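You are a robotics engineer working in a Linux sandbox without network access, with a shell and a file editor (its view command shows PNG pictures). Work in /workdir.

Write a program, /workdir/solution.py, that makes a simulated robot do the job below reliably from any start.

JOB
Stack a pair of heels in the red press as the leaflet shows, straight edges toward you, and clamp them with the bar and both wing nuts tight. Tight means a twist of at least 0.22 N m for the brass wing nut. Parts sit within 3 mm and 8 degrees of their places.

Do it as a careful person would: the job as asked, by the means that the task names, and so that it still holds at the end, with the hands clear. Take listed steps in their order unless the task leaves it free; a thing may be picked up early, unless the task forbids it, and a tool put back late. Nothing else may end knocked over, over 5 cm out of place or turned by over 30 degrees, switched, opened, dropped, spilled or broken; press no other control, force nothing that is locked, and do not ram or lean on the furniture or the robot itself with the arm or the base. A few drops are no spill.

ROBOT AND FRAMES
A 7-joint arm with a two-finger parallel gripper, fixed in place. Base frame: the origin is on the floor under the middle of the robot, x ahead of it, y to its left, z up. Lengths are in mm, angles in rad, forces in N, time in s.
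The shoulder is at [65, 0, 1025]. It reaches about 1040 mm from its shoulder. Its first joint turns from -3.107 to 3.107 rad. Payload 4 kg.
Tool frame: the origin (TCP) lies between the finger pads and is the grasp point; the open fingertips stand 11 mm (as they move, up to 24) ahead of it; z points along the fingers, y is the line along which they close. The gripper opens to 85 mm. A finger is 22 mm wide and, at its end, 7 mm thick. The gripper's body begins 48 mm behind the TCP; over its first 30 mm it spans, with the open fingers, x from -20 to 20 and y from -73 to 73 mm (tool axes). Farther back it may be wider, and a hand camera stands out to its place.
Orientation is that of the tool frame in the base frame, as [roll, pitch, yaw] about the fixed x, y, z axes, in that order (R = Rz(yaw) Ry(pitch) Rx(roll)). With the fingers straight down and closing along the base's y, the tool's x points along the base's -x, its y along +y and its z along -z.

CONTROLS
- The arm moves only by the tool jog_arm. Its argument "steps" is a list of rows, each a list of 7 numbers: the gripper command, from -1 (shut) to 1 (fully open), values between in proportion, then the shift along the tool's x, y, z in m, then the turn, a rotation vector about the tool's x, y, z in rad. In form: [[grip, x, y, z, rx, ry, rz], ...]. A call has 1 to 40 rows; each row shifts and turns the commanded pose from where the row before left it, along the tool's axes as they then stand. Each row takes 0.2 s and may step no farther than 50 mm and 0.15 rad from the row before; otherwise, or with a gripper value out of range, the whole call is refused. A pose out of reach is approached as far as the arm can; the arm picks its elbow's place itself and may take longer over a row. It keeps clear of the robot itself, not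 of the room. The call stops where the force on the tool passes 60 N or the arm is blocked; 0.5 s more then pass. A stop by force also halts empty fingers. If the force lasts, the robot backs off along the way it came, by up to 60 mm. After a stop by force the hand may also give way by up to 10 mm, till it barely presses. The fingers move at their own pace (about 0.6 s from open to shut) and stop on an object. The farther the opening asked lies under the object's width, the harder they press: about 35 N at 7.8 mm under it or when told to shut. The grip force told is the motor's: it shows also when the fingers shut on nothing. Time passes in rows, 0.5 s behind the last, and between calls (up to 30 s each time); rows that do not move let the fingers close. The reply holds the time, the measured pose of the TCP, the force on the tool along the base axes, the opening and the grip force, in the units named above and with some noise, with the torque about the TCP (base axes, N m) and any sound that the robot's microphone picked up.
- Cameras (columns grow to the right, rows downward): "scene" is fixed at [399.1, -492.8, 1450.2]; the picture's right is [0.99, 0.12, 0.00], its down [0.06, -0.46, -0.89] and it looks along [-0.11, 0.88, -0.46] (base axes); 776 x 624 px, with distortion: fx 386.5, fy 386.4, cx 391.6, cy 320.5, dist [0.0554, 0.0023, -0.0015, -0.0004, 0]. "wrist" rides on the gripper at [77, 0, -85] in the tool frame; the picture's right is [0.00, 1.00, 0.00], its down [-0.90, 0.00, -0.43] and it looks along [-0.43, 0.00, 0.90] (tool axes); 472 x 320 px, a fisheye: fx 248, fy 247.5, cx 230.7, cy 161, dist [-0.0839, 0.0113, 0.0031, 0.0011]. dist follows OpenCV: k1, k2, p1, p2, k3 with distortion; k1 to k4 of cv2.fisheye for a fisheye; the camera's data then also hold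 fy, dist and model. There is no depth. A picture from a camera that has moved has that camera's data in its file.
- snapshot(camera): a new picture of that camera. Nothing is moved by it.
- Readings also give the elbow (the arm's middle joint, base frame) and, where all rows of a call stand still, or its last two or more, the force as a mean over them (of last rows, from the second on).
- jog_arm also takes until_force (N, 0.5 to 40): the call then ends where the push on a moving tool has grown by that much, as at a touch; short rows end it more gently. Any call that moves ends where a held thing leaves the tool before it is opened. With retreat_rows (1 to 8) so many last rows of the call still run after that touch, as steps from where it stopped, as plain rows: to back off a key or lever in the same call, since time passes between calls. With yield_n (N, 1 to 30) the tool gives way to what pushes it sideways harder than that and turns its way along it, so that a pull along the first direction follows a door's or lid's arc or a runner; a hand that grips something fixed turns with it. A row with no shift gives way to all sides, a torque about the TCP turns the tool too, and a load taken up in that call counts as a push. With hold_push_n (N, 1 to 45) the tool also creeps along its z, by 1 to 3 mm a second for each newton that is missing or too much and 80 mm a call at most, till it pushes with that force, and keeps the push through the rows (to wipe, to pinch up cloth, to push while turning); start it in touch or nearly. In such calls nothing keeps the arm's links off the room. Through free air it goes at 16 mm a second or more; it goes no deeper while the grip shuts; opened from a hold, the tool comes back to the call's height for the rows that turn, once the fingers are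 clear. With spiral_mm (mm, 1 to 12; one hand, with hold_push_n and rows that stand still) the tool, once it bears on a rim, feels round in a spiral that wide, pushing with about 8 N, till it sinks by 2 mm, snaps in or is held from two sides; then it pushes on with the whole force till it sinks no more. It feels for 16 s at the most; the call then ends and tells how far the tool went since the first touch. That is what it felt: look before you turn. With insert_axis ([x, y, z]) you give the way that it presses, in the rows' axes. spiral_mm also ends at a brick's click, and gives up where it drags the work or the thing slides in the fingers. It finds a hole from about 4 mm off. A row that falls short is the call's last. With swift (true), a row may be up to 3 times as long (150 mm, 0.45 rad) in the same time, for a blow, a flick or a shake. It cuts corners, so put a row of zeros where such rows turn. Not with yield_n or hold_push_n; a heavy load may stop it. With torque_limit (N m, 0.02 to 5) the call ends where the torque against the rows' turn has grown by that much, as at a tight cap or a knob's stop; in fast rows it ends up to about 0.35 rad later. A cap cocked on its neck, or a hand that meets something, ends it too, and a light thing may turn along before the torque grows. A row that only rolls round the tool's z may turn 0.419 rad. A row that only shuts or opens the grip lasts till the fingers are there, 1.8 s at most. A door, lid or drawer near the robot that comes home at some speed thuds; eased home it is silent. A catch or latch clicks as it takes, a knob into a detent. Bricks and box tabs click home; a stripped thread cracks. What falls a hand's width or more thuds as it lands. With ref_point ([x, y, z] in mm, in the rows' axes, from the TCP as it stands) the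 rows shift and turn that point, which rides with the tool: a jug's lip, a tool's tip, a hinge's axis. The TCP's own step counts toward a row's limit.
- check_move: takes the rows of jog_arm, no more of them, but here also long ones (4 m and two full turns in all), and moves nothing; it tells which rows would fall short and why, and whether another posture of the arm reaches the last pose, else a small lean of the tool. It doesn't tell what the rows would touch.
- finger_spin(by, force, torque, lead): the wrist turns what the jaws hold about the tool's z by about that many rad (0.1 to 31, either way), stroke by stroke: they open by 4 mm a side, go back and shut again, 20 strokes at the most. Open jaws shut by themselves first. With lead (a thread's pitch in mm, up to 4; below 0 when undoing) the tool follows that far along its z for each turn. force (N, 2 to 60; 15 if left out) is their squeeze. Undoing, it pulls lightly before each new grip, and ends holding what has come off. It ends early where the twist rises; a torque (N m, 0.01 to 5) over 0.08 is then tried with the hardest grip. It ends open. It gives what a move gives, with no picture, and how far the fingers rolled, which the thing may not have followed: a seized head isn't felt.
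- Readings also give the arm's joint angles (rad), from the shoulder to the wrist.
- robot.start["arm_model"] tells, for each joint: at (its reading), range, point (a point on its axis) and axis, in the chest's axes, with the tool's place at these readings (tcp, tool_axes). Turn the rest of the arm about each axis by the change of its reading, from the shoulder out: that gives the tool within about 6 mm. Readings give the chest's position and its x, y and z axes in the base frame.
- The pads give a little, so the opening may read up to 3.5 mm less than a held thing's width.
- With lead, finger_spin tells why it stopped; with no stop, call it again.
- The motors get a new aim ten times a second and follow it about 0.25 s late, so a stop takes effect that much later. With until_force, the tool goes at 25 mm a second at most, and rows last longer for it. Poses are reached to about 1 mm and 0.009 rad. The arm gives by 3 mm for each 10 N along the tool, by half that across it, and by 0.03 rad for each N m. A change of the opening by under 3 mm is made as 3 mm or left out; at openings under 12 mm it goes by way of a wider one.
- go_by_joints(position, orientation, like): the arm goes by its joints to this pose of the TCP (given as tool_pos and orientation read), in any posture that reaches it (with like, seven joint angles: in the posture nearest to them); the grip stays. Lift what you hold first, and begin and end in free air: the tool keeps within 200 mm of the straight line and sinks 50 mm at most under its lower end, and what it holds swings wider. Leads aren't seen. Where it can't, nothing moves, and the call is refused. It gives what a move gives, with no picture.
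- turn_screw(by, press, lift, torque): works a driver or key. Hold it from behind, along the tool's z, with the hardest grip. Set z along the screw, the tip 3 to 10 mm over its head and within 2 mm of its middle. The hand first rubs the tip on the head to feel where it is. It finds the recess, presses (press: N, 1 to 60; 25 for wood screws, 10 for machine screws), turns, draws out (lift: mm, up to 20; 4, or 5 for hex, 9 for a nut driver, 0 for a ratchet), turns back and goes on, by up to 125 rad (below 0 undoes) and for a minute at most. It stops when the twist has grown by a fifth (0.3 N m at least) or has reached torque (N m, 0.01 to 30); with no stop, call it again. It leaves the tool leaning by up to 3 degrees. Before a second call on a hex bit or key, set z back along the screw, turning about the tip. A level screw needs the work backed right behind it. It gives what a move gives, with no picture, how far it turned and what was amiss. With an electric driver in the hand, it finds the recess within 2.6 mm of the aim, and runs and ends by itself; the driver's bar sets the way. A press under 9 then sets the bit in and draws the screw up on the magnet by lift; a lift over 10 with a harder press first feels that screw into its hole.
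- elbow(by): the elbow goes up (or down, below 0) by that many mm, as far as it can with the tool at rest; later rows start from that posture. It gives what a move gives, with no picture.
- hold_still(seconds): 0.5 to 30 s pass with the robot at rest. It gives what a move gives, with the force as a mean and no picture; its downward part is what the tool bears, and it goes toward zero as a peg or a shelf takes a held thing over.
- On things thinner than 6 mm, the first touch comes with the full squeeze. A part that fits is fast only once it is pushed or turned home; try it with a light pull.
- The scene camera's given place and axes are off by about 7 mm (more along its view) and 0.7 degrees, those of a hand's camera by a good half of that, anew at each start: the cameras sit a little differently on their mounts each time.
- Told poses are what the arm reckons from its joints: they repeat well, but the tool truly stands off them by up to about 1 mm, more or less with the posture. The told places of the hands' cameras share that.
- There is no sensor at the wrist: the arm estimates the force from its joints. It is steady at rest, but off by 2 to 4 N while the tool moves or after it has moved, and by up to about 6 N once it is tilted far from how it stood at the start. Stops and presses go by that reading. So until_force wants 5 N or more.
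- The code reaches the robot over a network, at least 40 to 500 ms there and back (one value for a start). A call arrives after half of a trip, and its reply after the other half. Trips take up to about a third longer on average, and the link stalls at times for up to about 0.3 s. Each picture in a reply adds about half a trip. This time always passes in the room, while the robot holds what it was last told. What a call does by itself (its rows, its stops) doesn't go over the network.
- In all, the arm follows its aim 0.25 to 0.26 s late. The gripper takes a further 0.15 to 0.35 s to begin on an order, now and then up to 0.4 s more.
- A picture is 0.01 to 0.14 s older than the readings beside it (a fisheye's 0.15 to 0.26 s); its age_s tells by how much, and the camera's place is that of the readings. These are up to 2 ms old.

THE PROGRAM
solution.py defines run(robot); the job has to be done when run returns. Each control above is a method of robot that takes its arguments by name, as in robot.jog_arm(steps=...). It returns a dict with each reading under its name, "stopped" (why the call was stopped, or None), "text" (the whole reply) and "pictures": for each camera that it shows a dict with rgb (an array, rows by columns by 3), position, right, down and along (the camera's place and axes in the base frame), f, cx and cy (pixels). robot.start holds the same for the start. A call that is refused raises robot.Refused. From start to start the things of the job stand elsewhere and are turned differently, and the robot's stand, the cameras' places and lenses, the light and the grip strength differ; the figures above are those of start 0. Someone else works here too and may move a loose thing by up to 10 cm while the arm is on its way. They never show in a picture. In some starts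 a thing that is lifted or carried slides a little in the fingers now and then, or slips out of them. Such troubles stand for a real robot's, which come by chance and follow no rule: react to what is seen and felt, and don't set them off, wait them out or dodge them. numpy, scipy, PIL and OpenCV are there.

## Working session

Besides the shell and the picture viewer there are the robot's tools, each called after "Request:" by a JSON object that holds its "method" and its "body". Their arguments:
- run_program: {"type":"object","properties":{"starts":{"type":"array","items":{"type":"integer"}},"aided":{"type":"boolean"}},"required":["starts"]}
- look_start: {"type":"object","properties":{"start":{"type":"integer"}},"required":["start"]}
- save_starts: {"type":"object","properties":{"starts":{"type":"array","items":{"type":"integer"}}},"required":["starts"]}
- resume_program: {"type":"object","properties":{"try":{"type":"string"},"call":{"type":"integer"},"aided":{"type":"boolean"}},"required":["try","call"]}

Start 0 reads:
t: 0.0
tool_pos: [-21.8, 459.2, 1039.5]
orientation: [-3.142, 0.0, -3.14]
wrist_force: [0.0, 0.0, 0.0]
torque: [0.0, 0.0, 0.0]
finger_gap: 85.1
finger_force: 0.1
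joint angles: [1.632, 0.396, -0.171, 1.388, 0.068, 1.363, 1.339]
elbow: [56.0, 161.1, 1412.9]
chest position: [0.0, 0.0, 1024.8]
chest axes: [[1.0, 0.0002, 0.0], [-0.0002, 1.0, 0.0], [0.0, 0.0, 1.0]]
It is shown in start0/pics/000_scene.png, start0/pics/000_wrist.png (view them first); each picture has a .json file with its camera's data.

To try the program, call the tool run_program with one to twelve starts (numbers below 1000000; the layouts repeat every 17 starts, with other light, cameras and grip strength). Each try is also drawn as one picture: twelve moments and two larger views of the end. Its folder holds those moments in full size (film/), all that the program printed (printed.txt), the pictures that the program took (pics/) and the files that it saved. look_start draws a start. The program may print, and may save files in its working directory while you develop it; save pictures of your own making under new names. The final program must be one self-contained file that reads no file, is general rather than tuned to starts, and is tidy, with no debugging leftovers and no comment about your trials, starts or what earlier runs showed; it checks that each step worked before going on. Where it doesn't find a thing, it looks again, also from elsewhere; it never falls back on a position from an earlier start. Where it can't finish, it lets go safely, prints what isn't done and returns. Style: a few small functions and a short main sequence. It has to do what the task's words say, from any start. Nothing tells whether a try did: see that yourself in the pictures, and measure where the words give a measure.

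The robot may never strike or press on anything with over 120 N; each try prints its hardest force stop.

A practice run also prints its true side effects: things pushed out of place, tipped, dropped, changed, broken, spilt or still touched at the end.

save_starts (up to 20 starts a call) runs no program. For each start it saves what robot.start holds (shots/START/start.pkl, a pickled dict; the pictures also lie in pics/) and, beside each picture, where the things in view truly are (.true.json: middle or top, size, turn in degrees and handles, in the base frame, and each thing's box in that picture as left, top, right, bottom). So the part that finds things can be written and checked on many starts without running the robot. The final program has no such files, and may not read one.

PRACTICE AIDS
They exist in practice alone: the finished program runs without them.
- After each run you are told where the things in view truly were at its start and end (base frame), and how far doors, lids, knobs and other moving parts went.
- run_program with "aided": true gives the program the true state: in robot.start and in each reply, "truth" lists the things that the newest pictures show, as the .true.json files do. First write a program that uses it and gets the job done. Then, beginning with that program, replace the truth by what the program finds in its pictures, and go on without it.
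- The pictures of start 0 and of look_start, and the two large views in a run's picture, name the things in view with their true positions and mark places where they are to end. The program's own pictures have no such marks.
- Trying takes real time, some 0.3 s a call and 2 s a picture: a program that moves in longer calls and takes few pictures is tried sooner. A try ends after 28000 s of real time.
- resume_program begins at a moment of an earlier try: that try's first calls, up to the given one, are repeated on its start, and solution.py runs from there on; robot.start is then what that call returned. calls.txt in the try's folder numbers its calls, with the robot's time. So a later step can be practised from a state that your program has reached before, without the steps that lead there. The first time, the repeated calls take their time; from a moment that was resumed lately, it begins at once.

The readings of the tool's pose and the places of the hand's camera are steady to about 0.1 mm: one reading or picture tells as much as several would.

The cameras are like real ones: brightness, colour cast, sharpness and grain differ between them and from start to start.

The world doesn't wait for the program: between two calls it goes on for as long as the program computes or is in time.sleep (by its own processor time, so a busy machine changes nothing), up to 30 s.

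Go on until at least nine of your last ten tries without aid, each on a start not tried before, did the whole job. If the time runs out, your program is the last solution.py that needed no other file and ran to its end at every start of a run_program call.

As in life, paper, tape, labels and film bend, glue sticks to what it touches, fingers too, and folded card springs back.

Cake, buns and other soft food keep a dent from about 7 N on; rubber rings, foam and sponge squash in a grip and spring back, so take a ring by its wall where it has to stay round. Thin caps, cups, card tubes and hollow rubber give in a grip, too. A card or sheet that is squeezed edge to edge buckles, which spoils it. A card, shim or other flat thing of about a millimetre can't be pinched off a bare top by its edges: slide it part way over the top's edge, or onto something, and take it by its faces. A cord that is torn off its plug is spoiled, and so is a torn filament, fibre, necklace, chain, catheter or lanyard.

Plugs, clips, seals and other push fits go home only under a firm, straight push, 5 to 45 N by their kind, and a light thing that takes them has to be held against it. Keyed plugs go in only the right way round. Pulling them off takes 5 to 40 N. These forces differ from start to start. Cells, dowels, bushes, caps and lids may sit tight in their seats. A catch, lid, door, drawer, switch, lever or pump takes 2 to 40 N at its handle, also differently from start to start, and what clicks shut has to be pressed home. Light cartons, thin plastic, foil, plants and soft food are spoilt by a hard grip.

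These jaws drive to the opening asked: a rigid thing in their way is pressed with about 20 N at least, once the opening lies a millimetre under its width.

```bash
cd /workdir; ls -laR . | head -50; cat start0/pics/*.json; nproc; python3 -V
```

```text
.:
total 16
drwxr-xr-x  4 agent agent 4096 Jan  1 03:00 .
drwxr-xr-x 22 root  root  4096 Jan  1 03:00 ..
drwxr-xr-x  2 agent agent 4096 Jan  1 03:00 pics
drwxr-xr-x  3 agent agent 4096 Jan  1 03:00 start0

./pics:
total 8
drwxr-xr-x 2 agent agent 4096 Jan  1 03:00 .
drwxr-xr-x 4 agent agent 4096 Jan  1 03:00 ..

./start0:
total 12
drwxr-xr-x 3 agent agent 4096 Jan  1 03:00 .
drwxr-xr-x 4 agent agent 4096 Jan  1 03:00 ..
drwxr-xr-x 2 agent agent 4096 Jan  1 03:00 pics

./start0/pics:
total 776
drwxr-xr-x 2 agent agent   4096 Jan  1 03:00 .
drwxr-xr-x 3 agent agent   4096 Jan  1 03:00 ..
-rw-r--r-- 1 agent agent    275 Jan  1  1970 000_scene.json
-rw-r--r-- 1 agent agent 520292 Jan  1  1970 000_scene.png
-rw-r--r-- 1 agent agent    270 Jan  1  1970 000_wrist.json
-rw-r--r-- 1 agent agent 252844 Jan  1  1970 000_wrist.png
{"position": [399.1, -492.8, 1450.2], "right": [0.9924, 0.1234, 0.0], "down": [0.0573, -0.4608, -0.8857], "along": [-0.1093, 0.8789, -0.4643], "f": 386.5, "cx": 391.6, "cy": 320.5, "fy": 386.4, "dist": [0.0554, 0.0023, -0.0015, -0.0004, 0], "model": "radial", "age_s": 0.043}{"position": [-98.3, 458.1, 1123.3], "right": [0.0002, 1.0, -0.0001], "down": [0.9027, -0.0001, 0.4301], "along": [0.4301, -0.0002, -0.9027], "f": 248.0, "cx": 230.7, "cy": 161.0, "fy": 247.5, "dist": [-0.0839, 0.0113, 0.0031, 0.0011], "model": "fisheye", "age_s": 0.18}2
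Python 3.13.15
```

View /workdir/start0/pics/000_scene.png

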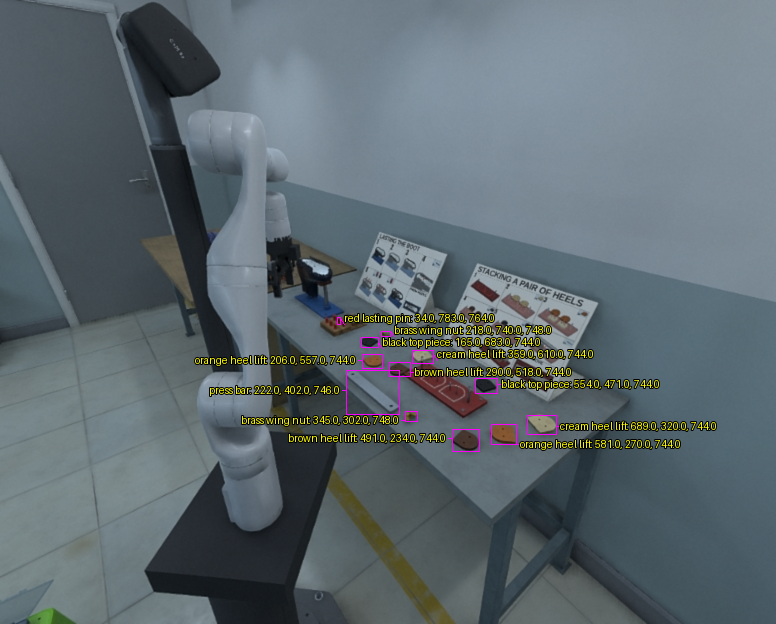

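View /workdir/start0/pics/000_wrist.png

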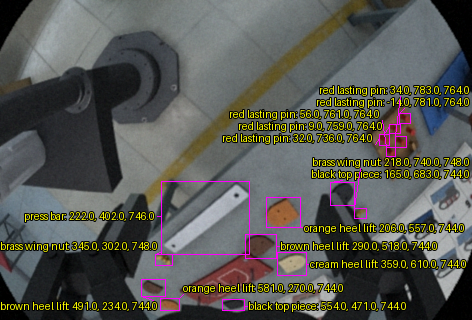

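Request:
{"method": "save_starts", "body": {"starts": [0,1,2,3,4,5,6,7,8,9,10,11,12,13,14,15,16]}}

```text
shots/0: start.pkl, pics/000_scene.true.json, pics/000_wrist.true.json
shots/1: start.pkl, pics/000_scene.true.json, pics/000_wrist.true.json
shots/2: start.pkl, pics/000_scene.true.json, pics/000_wrist.true.json
shots/3: start.pkl, pics/000_scene.true.json, pics/000_wrist.true.json
shots/4: start.pkl, pics/000_scene.true.json, pics/000_wrist.true.json
shots/5: start.pkl, pics/000_scene.true.json, pics/000_wrist.true.json
shots/6: start.pkl, pics/000_scene.true.json, pics/000_wrist.true.json
shots/7: start.pkl, pics/000_scene.true.json, pics/000_wrist.true.json
shots/8: start.pkl, pics/000_scene.true.json, pics/000_wrist.true.json
shots/9: start.pkl, pics/000_scene.true.json, pics/000_wrist.true.json
shots/10: start.pkl, pics/000_scene.true.json, pics/000_wrist.true.json
shots/11: start.pkl, pics/000_scene.true.json, pics/000_wrist.true.json
shots/12: start.pkl, pics/000_scene.true.json, pics/000_wrist.true.json
shots/13: start.pkl, pics/000_scene.true.json, pics/000_wrist.true.json
shots/14: start.pkl, pics/000_scene.true.json, pics/000_wrist.true.json
shots/15: start.pkl, pics/000_scene.true.json, pics/000_wrist.true.json
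shots/16: start.pkl, pics/000_scene.true.json, pics/000_wrist.true.json
```

Request:
{"method": "look_start", "body": {"start": 1}}

```text
t: 0.0
tool_pos: [443.1, 73.7, 1088.5]
orientation: [-3.142, 0.002, 3.141]
wrist_force: [0.0, 0.0, 0.0]
torque: [0.0, 0.0, 0.0]
finger_gap: 85.2
finger_force: 0.1
joint angles: [-0.686, 0.497, -1.398, 1.487, 0.49, 1.562, 2.449]
elbow: [204.1, -131.9, 1398.0]
chest position: [0.0, -0.1, 1024.6]
chest axes: [[1.0, 0.0, 0.0], [0.0, 1.0, 0.0], [0.0, 0.0, 1.0]]
pictures: runs/002_start1/pics/000_scene.png, runs/002_start1/pics/000_wrist.png
```

View /workdir/runs/002_start1/pics/000_scene.png

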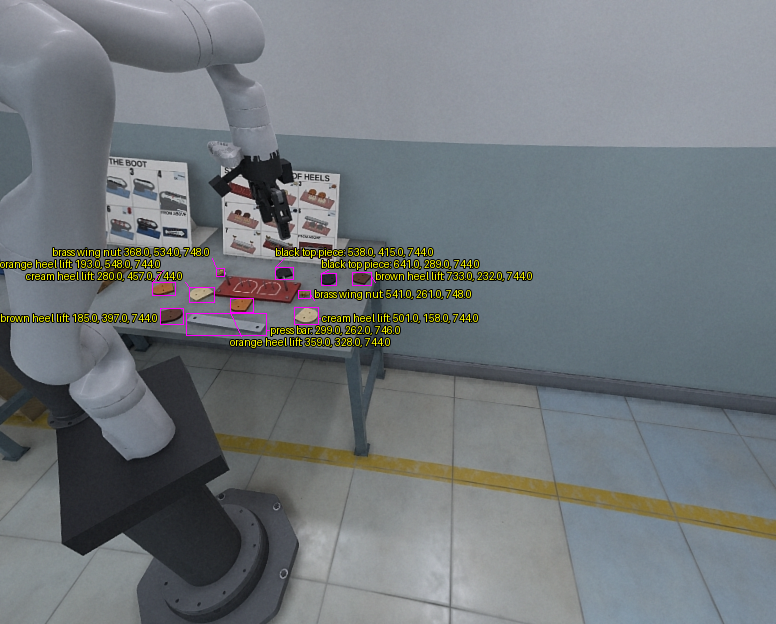

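View /workdir/runs/002_start1/pics/000_wrist.png

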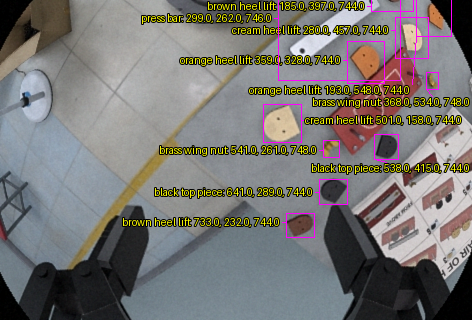

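```bash
cd /workdir; ls -R shots/0; cat shots/0/pics/000_scene.true.json; echo; python3 -c "
import pickle
d=pickle.load(open('shots/0/start.pkl','rb'))
for k,v in d.items():
    if k=='pictures':
        for c,p in v.items():
            print(c,{a:(b if a!='rgb' else b.shape) for a,b in p.items()})
    else: print(k,v)
"
```

```text
shots/0:
pics
start.pkl

shots/0/pics:
000_scene.json
000_scene.png
000_scene.true.json
000_wrist.json
000_wrist.png
000_wrist.true.json
{"time_s": 0.0, "things": [{"name": "cream heel lift", "centre": [359.0, 610.0, 744.0], "size": [60.0, 59.0, 8.0], "yaw": 32.0, "tilt": 0, "foot_top_z": [740.0, 748.0], "box": [412, 350, 433, 363]}, {"name": "cream heel lift", "centre": [689.0, 320.0, 744.0], "size": [60.0, 59.0, 8.0], "yaw": -67.0, "tilt": 0, "foot_top_z": [740.0, 748.0], "box": [527, 415, 556, 434]}, {"name": "orange heel lift", "centre": [581.0, 270.0, 744.0], "size": [57.0, 57.0, 8.0], "yaw": 87.0, "tilt": 0, "foot_top_z": [740.0, 748.0], "box": [491, 424, 516, 444]}, {"name": "orange heel lift", "centre": [206.0, 557.0, 744.0], "size": [57.0, 57.0, 8.0], "yaw": -143.0, "tilt": 0, "foot_top_z": [740.0, 748.0], "box": [362, 354, 382, 368]}, {"name": "brown heel lift", "centre": [290.0, 518.0, 744.0], "size": [54.0, 56.0, 8.0], "yaw": 142.0, "tilt": 0, "foot_top_z": [740.0, 748.0], "box": [389, 362, 410, 376]}, {"name": "brown heel lift", "centre": [491.0, 234.0, 744.0], "size": [54.0, 56.0, 8.0], "yaw": -126.0, "tilt": 0, "foot_top_z": [740.0, 748.0], "box": [452, 429, 479, 451]}, {"name": "black top piece", "centre": [554.0, 471.0, 744.0], "size": [51.0, 54.0, 8.0], "yaw": 30.0, "tilt": 0, "foot_top_z": [740.0, 748.0], "box": [475, 378, 497, 393]}, {"name": "black top piece", "centre": [165.0, 683.0, 744.0], "size": [51.0, 54.0, 8.0],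 "yaw": 61.0, "tilt": 0, "foot_top_z": [740.0, 748.0], "box": [361, 337, 378, 347]}, {"name": "press bar", "centre": [222.0, 402.0, 746.0], "size": [226.0, 34.0, 12.0], "yaw": 135.0, "tilt": 0, "foot_top_z": [740.0, 752.0], "box": [346, 370, 399, 414]}, {"name": "brass wing nut", "centre": [218.0, 740.0, 748.0], "size": [38.0, 17.0, 21.0], "yaw": 147.0, "tilt": 90, "foot_top_z": [740.0, 757.0], "box": [381, 331, 390, 336]}, {"name": "brass wing nut", "centre": [345.0, 302.0, 748.0], "size": [38.0, 17.0, 21.0], "yaw": 51.0, "tilt": 90, "foot_top_z": [740.0, 757.0], "box": [405, 411, 417, 421]}, {"name": "red lasting pin", "centre": [32.0, 736.0, 764.0], "size": [12.0, 12.0, 32.0], "yaw": -45.0, "tilt": 0, "foot_top_z": [748.0, 780.0]}, {"name": "red lasting pin", "centre": [9.0, 759.0, 764.0], "size": [12.0, 12.0, 32.0], "yaw": -45.0, "tilt": 0, "foot_top_z": [748.0, 780.0]}, {"name": "red lasting pin", "centre": [56.0, 761.0, 764.0], "size": [12.0, 12.0, 32.0], "yaw": -45.0, "tilt": 0, "foot_top_z": [748.0, 780.0]}, {"name": "red lasting pin", "centre": [-14.0, 781.0, 764.0], "size": [12.0, 12.0, 32.0], "yaw": -45.0, "tilt": 0, "foot_top_z": [748.0, 780.0]}, {"name": "red lasting pin", "centre": [34.0, 783.0, 764.0], "size": [12.0, 12.0, 32.0], "yaw": -45.0, "tilt": 0, "foot_top_z": [748.0, 780.0], "box": [337, 317, 340, 324]}]}
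stopped None
text t: 0.0
tool_pos: [-21.8, 459.2, 1039.5]
orientation: [-3.142, 0.0, -3.14]
wrist_force: [0.0, 0.0, 0.0]
torque: [0.0, 0.0, 0.0]
finger_gap: 85.1
finger_force: 0.1
joint angles: [1.632, 0.396, -0.171, 1.388, 0.068, 1.363, 1.339]
elbow: [56.0, 161.1, 1412.9]
chest position: [0.0, 0.0, 1024.8]
chest axes: [[1.0, 0.0002, 0.0], [-0.0002, 1.0, 0.0], [0.0, 0.0, 1.0]]
t 0.0
tool_pos [-21.8, 459.2, 1039.5]
orientation [-3.142, 0.0, -3.14]
wrist_force [0.0, 0.0, 0.0]
torque [0.0, 0.0, 0.0]
finger_gap 85.1
finger_force 0.1
joint angles [1.632, 0.396, -0.171, 1.388, 0.068, 1.363, 1.339]
elbow [56.0, 161.1, 1412.9]
chest position [0.0, 0.0, 1024.8]
chest axes [[1.0, 0.0002, 0.0], [-0.0002, 1.0, 0.0], [0.0, 0.0, 1.0]]
scene {'position': array([ 399.1, -492.8, 1450.2]), 'right': array([0.9924, 0.1234, 0.    ]), 'down': array([ 0.0573, -0.4608, -0.8857]), 'along': array([-0.1093,  0.8789, -0.4643]), 'f': 386.5, 'cx': 391.6, 'cy': 320.5, 'fy': 386.4, 'dist': array([ 0.0554,  0.0023, -0.0015, -0.0004,  0.    ]), 'model': 'radial', 'age_s': 0.043, 'rgb': (624, 776, 3)}
wrist {'position': array([ -98.3,  458.1, 1123.3]), 'right': array([ 2.e-04,  1.e+00, -1.e-04]), 'down': array([ 9.027e-01, -1.000e-04,  4.301e-01]), 'along': array([ 4.301e-01, -2.000e-04, -9.027e-01]), 'f': 248.0, 'cx': 230.7, 'cy': 161.0, 'fy': 247.5, 'dist': array([-0.0839,  0.0113,  0.0031,  0.0011]), 'model': 'fisheye', 'age_s': 0.18, 'rgb': (320, 472, 3)}
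arm_model {'at': [1.63118, 0.39619, -0.17157, 1.38754, 0.0672, 1.36363, 1.33867], 'range': [[-3.05433, 3.05433], [-2.19911, 2.19911], [-3.05433, 3.05433], [0.03491, 2.53073], [-3.05433, 3.05433], [-2.04204, 2.04204], [-3.05433, 3.05433]], 'point': [[60.0, 0.0, -128.4], [65.4, 0.3, 0.0], [66.8, 81.8, 194.1], [55.7, 161.4, 388.6], [2.5, 358.5, 346.1], [-21.6, 459.3, 324.3], [-21.8, 459.3, 156.8]], 'axis': [[0.0, 0.0, 1.0], [-0.9982, -0.0604, 0.0], [0.0233, -0.3853, -0.9225], [-0.974, -0.2167, 0.0659], [0.2257, -0.9522, 0.2059], [-0.973, -0.2306, 0.0001], [0.0001, 0.0002, 1.0]], 'slides': [False, False, False, False, False, False, False], 'tcp': [-21.8, 459.2, 14.8], 'tool_axes': [[-1.0, -0.0007, 0.0001], [-0.0007, 1.0, -0.0002], [-0.0001, -0.0002, -1.0]]}
```

```bash
cd /workdir; cat > /tmp/mont.py <<'E'
import pickle, json, numpy as np, cv2
ims=[];ws=[]
for s in range(17):
    d=pickle.load(open(f'shots/{s}/start.pkl','rb'))
    im=d['pictures']['scene']['rgb'][:,:,::-1].copy()
    cv2.putText(im,str(s),(10,40),0,1.3,(0,255,255),2)
    ims.append(im)
    w=d['pictures']['wrist']['rgb'][:,:,::-1].copy()
    cv2.putText(w,str(s),(10,40),0,1.3,(0,255,255),2)
    ws.append(w)
    print(s,d['tool_pos'],d['orientation'],d['joint angles'],d['arm_model']['point'][1],d['chest position'],d['pictures']['scene']['position'],im.shape,w.shape, d['pictures']['wrist']['f'])
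    t=json.load(open(f'shots/{s}/pics/000_scene.true.json'))
    print('   ',[(x['name'][:8],[int(v) for v in x['centre']],x['yaw']) for x in t['things'] if 'pin' not in x['name']])
ims.append(ims[0]*0);ws.append(ws[0]*0)
for k in range(3):
    cv2.imwrite(f'/tmp/m{k}.png',np.vstack([np.hstack(ims[k*6+r*3:k*6+r*3+3]) for r in range(2)]))
ws+= [ws[0]*0]*2
cv2.imwrite('/tmp/w.png',np.vstack([np.hstack(ws[r*4:r*4+4]) for r in range(5)]))
E
python3 /tmp/mont.py
```

```text
0 [-21.8, 459.2, 1039.5] [-3.142, 0.0, -3.14] [1.632, 0.396, -0.171, 1.388, 0.068, 1.363, 1.339] [65.4, 0.3, 0.0] [0.0, 0.0, 1024.8] [ 399.1 -492.8 1450.2] (624, 776, 3) (320, 472, 3) 248.0
    [('cream he', [359, 610, 744], 32.0), ('cream he', [689, 320, 744], -67.0), ('orange h', [581, 270, 744], 87.0), ('orange h', [206, 557, 744], -143.0), ('brown he', [290, 518, 744], 142.0), ('brown he', [491, 234, 744], -126.0), ('black to', [554, 471, 744], 30.0), ('black to', [165, 683, 744], 61.0), ('press ba', [222, 402, 746], 135.0), ('brass wi', [218, 740, 748], 147.0), ('brass wi', [345, 302, 748], 51.0)]
1 [443.1, 73.7, 1088.5] [-3.142, 0.002, 3.141] [-0.686, 0.497, -1.398, 1.487, 0.49, 1.562, 2.449] [56.6, -4.2, 0.0] [0.0, -0.1, 1024.6] [ 223.7 -645.1 1448.6] (624, 776, 3) (320, 472, 3) 248.0
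    [('cream he', [280, 457, 744], 15.0), ('cream he', [501, 158, 744], -153.0), ('orange h', [359, 328, 744], 46.0), ('orange h', [193, 548, 744], 84.0), ('brown he', [185, 397, 744], -105.0), ('brown he', [733, 232, 744], 29.0), ('black to', [641, 289, 744], 154.0), ('black to', [538, 415, 744], -8.0), ('press ba', [299, 262, 746], -48.0), ('brass wi', [368, 534, 748], -127.0), ('brass wi', [541, 261, 748], 142.0)]
2 [329.8, 282.8, 1016.6] [-3.141, 0.0, -3.14] [0.707, 0.236, -0.124, 1.689, 0.03, 1.22, 2.306] [63.5, -4.1, 0.0] [-0.1, 0.2, 1025.0] [ 399.7  499.4 1445.9] (624, 776, 3) (320, 472, 3) 248.0
    [('cream he', [374, 636, 744], 67.0), ('cream he', [420, 204, 744], -8.0), ('orange h', [640, 387, 744], -90.0), ('orange h', [214, 627, 744], 142.0), ('brown he', [279, 683, 744], -48.0), ('brown he', [509, 282, 744], 117.0), ('black to', [567, 446, 744], -11.0), ('black to', [106, 730, 744], 124.0), ('press ba', [186, 514, 746], -43.0), ('brass wi', [459, 398, 748], -62.0), ('brass wi', [362, 337, 748], -80.0)]
3 [211.3, 408.2, 1054.9] [-3.14, 0.0, -3.14] [1.183, 0.309, -0.044, 1.457, 0.014, 1.377, 1.916] [65.0, -2.0, 0.0] [0.1, -0.1, 1024.8] [ 400.1 -493.3 1449.3] (624, 776, 3) (320, 472, 3) 248.0
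    [('cream he', [216, 422, 744], 83.0), ('cream he', [547, 67, 744], -151.0), ('orange h', [668, 231, 744], -127.0), ('orange h', [306, 607, 744], -37.0), ('brown he', [140, 366, 744], 117.0), ('brown he', [505, 188, 744], -130.0), ('black to', [574, 294, 744], -82.0), ('black to', [152, 503, 744], -95.0), ('press ba', [333, 240, 746], 157.0), ('brass wi', [282, 492, 748], 149.0), ('brass wi', [601, 145, 748], 36.0)]
4 [141.7, 348.6, 1104.4] [3.14, 0.0, -3.14] [1.323, 0.106, -0.014, 1.557, 0.0, 1.477, 1.805] [65.2, -1.3, 0.0] [0.0, -0.0, 1024.9] [ 402.1 -643.7 1449.1] (624, 776, 3) (320, 472, 3) 248.0
    [('cream he', [380, 525, 744], 105.0), ('cream he', [523, 77, 744], 95.0), ('orange h', [445, 144, 744], -84.0), ('orange h', [330, 643, 744], 55.0), ('brown he', [184, 367, 744], -63.0), ('brown he', [686, 228, 744], -160.0), ('black to', [546, 219, 744], -115.0), ('black to', [228, 442, 744], 24.0), ('press ba', [292, 230, 746], -48.0), ('brass wi', [620, 187, 748], -95.0), ('brass wi', [373, 271, 748], -39.0)]
5 [65.9, 454.9, 1019.9] [3.141, 0.0, -3.141] [1.552, 0.372, -0.003, 1.48, 0.002, 1.288, 1.585] [65.4, -0.1, 0.0] [-0.1, 0.1, 1024.7] [ 401.7 -492.3 1292.1] (624, 776, 3) (320, 472, 3) 248.0
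    [('cream he', [166, 583, 744], 99.0), ('cream he', [610, 354, 744], 126.0), ('orange h', [344, 233, 744], -98.0), ('orange h', [82, 701, 744], -179.0), ('brown he', [25, 545, 744], -143.0), ('brown he', [420, 295, 744], 64.0), ('black to', [471, 212, 744], -51.0), ('black to', [213, 755, 744], -119.0), ('press ba', [186, 383, 746], 146.0), ('brass wi', [459, 409, 748], -108.0), ('brass wi', [272, 617, 748], 146.0)]
6 [538.7, -70.8, 1022.8] [3.142, 0.0, -3.141] [0.314, 0.499, 0.759, 1.391, -0.342, 1.386, -2.695] [61.7, -5.1, 0.0] [-0.1, -0.1, 1024.8] [  55.4  647.7 1288.3] (624, 776, 3) (320, 472, 3) 248.0
    [('cream he', [304, 466, 744], -79.0), ('cream he', [542, 152, 744], -67.0), ('orange h', [463, 89, 744], -97.0), ('orange h', [193, 587, 744], -7.0), ('brown he', [222, 416, 744], 50.0), ('brown he', [686, 144, 744], -26.0), ('black to', [626, 273, 744], -134.0), ('black to', [353, 594, 744], 86.0), ('press ba', [348, 214, 746], -66.0), ('brass wi', [476, 421, 748], 83.0), ('brass wi', [532, 337, 748], 134.0)]
7 [109.5, 447.0, 1056.3] [3.142, -0.002, -3.14] [1.412, 0.342, -0.065, 1.408, 0.021, 1.391, 1.667] [65.3, -0.9, 0.0] [0.1, 0.1, 1024.7] [ 397.5 -643.7 1289.4] (624, 776, 3) (320, 472, 3) 248.0
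    [('cream he', [332, 704, 744], 66.0), ('cream he', [485, 154, 744], 65.0), ('orange h', [414, 232, 744], 31.0), ('orange h', [287, 594, 744], -28.0), ('brown he', [184, 697, 744], -39.0), ('brown he', [529, 337, 744], 122.0), ('black to', [571, 242, 744], -164.0), ('black to', [495, 524, 744], 177.0), ('press ba', [272, 406, 746], -27.0), ('brass wi', [389, 645, 748], 118.0), ('brass wi', [539, 437, 748], -35.0)]
8 [254.4, 383.0, 1077.2] [3.141, 0.0, 3.142] [1.063, 0.286, -0.049, 1.419, 0.014, 1.436, 2.03] [64.7, -2.6, 0.0] [0.1, -0.0, 1024.8] [ 398.2 -642.7 1447.5] (624, 776, 3) (320, 472, 3) 248.0
    [('cream he', [571, 147, 744], -26.0), ('cream he', [411, -111, 744], -177.0), ('orange h', [310, -70, 744], 32.0), ('orange h', [576, 265, 744], 96.0), ('brown he', [369, 82, 744], -62.0), ('brown he', [443, -198, 744], -160.0), ('black to', [523, -106, 744], -112.0), ('black to', [442, 326, 744], 88.0), ('press ba', [287, 267, 746], -90.0), ('brass wi', [325, -1, 748], -169.0), ('brass wi', [392, 174, 748], 48.0)]
9 [434.3, 150.3, 1035.2] [-3.141, 0.0, -3.138] [-0.344, 0.422, -1.052, 1.588, 0.374, 1.351, 2.391] [58.2, -5.1, 0.0] [-0.0, -0.1, 1024.8] [ 218.9 -642.  1292.7] (624, 776, 3) (320, 472, 3) 248.0
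    [('cream he', [378, 639, 744], 73.0), ('cream he', [524, 199, 744], -110.0), ('orange h', [467, 283, 744], 177.0), ('orange h', [256, 767, 744], 109.0), ('brown he', [201, 589, 744], -55.0), ('brown he', [620, 365, 744], 165.0), ('black to', [584, 454, 744], 45.0), ('black to', [188, 448, 744], -41.0), ('press ba', [342, 410, 746], 143.0), ('brass wi', [302, 587, 748], 6.0), ('brass wi', [453, 521, 748], 105.0)]
10 [71.2, 369.5, 1101.5] [-3.141, 0.0, 3.141] [1.51, 0.136, -0.031, 1.532, 0.003, 1.473, 1.6] [65.4, -0.3, 0.0] [-0.2, 0.0, 1024.6] [ 401.7 -494.  1448.7] (624, 776, 3) (320, 472, 3) 248.0
    [('cream he', [170, 597, 744], 97.0), ('cream he', [753, 220, 744], 125.0), ('orange h', [572, 96, 744], 27.0), ('orange h', [229, 423, 744], 137.0), ('brown he', [272, 653, 744], 14.0), ('brown he', [680, 124, 744], -142.0), ('black to', [613, 184, 744], -29.0), ('black to', [348, 467, 744], -153.0), ('press ba', [358, 327, 746], -47.0), ('brass wi', [607, 333, 748], -148.0), ('brass wi', [512, 432, 748], -8.0)]
11 [378.1, 261.3, 1024.1] [-3.14, 0.0, 3.141] [0.483, 0.286, -0.267, 1.604, 0.079, 1.262, 2.379] [62.5, -4.8, 0.0] [0.0, 0.0, 1024.9] [ 400.5 -642.9 1450.1] (624, 776, 3) (320, 472, 3) 248.0
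    [('cream he', [254, 713, 744], -106.0), ('cream he', [446, 181, 744], 146.0), ('orange h', [516, 307, 744], 53.0), ('orange h', [69, 602, 744], 3.0), ('brown he', [149, 487, 744], 48.0), ('brown he', [554, 213, 744], 55.0), ('black to', [512, 456, 744], 54.0), ('black to', [102, 757, 744], -36.0), ('press ba', [310, 312, 746], 126.0), ('brass wi', [226, 612, 748], -172.0), ('brass wi', [357, 547, 748], -3.0)]
12 [435.5, 147.6, 1081.9] [-3.141, 0.0, 3.141] [-0.375, 0.408, -1.115, 1.466, 0.365, 1.494, 2.407] [58.0, -5.0, 0.0] [0.2, 0.1, 1024.8] [  55.   500.4 1287.6] (624, 776, 3) (320, 472, 3) 248.0
    [('cream he', [139, 480, 744], -141.0), ('cream he', [492, 251, 744], -177.0), ('orange h', [541, 159, 744], -51.0), ('orange h', [233, 698, 744], 43.0), ('brown he', [94, 582, 744], 143.0), ('brown he', [659, 296, 744], -45.0), ('black to', [498, 463, 744], 5.0), ('black to', [316, 656, 744], 171.0), ('press ba', [259, 335, 746], 130.0), ('brass wi', [279, 578, 748], -104.0), ('brass wi', [321, 362, 748], 141.0)]
13 [491.3, -213.4, 1004.3] [-3.141, 0.002, -3.141] [-0.059, 0.483, 0.641, 1.442, -0.291, 1.312, -2.423] [59.7, -5.4, 0.0] [-0.2, 0.1, 1024.8] [  52.1 -643.6 1449.3] (624, 776, 3) (320, 472, 3) 248.0
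    [('cream he', [539, 312, 744], 146.0), ('cream he', [441, -83, 744], 6.0), ('orange h', [618, -227, 744], 153.0), ('orange h', [369, 143, 744], 151.0), ('brown he', [347, 297, 744], 163.0), ('brown he', [636, 78, 744], -13.0), ('black to', [580, -93, 744], 125.0), ('black to', [437, 268, 744], 109.0), ('press ba', [337, -107, 746], -87.0), ('brass wi', [592, 179, 748], -79.0), ('brass wi', [418, 28, 748], -87.0), ('heel lea', [791, 63, 873], -92.0)]
14 [429.1, 333.6, 1065.5] [3.142, 0.0, -3.142] [0.731, 0.454, -0.002, 1.208, 0.0, 1.48, 2.41] [63.6, -4.0, 0.0] [0.0, -0.1, 1024.8] [  56.   650.2 1288.5] (624, 776, 3) (320, 472, 3) 248.0
    [('cream he', [212, 603, 744], 86.0), ('cream he', [613, 102, 744], -116.0), ('orange h', [498, 195, 744], 94.0), ('orange h', [250, 437, 744], 121.0), ('brown he', [421, 502, 744], -140.0), ('brown he', [644, 341, 744], -31.0), ('black to', [697, 250, 744], -49.0), ('black to', [351, 638, 744], -143.0), ('press ba', [341, 278, 746], -45.0), ('brass wi', [335, 370, 748], 101.0), ('brass wi', [469, 115, 748], -51.0), ('heel lea', [639, 565, 873], -45.0)]
15 [5.5, 460.1, 1004.5] [3.141, 0.0, -3.141] [1.677, 0.403, -0.012, 1.485, 0.005, 1.253, 1.452] [65.3, 0.6, 0.0] [0.0, -0.0, 1024.9] [ 397.8  646.9 1286.8] (624, 776, 3) (320, 472, 3) 248.0
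    [('cream he', [324, 635, 744], -155.0), ('cream he', [463, 201, 744], -143.0), ('orange h', [510, 314, 744], -103.0), ('orange h', [230, 593, 744], -31.0), ('brown he', [273, 717, 744], 96.0), ('brown he', [524, 469, 744], -29.0), ('black to', [613, 369, 744], 174.0), ('black to', [361, 788, 744], -144.0), ('press ba', [311, 351, 746], -28.0), ('brass wi', [294, 490, 748], 144.0), ('brass wi', [567, 255, 748], 88.0)]
16 [260.6, 378.7, 1017.0] [3.141, 0.0, 3.142] [1.079, 0.314, -0.002, 1.576, 0.0, 1.253, 2.061] [64.7, -2.5, 0.0] [0.1, 0.1, 1025.0] [ 402.1 -643.8 1449.1] (624, 776, 3) (320, 472, 3) 248.0
    [('cream he', [410, 523, 744], 111.0), ('cream he', [481, 115, 744], -108.0), ('orange h', [576, 368, 744], 142.0), ('orange h', [239, 637, 744], -41.0), ('brown he', [136, 533, 744], -59.0), ('brown he', [691, 318, 744], 157.0), ('black to', [572, 187, 744], 174.0), ('black to', [217, 477, 744], 13.0), ('press ba', [325, 298, 746], 104.0), ('brass wi', [502, 301, 748], 11.0), ('brass wi', [292, 538, 748], 100.0), ('heel lea', [552, 618, 873], -45.0)]
```

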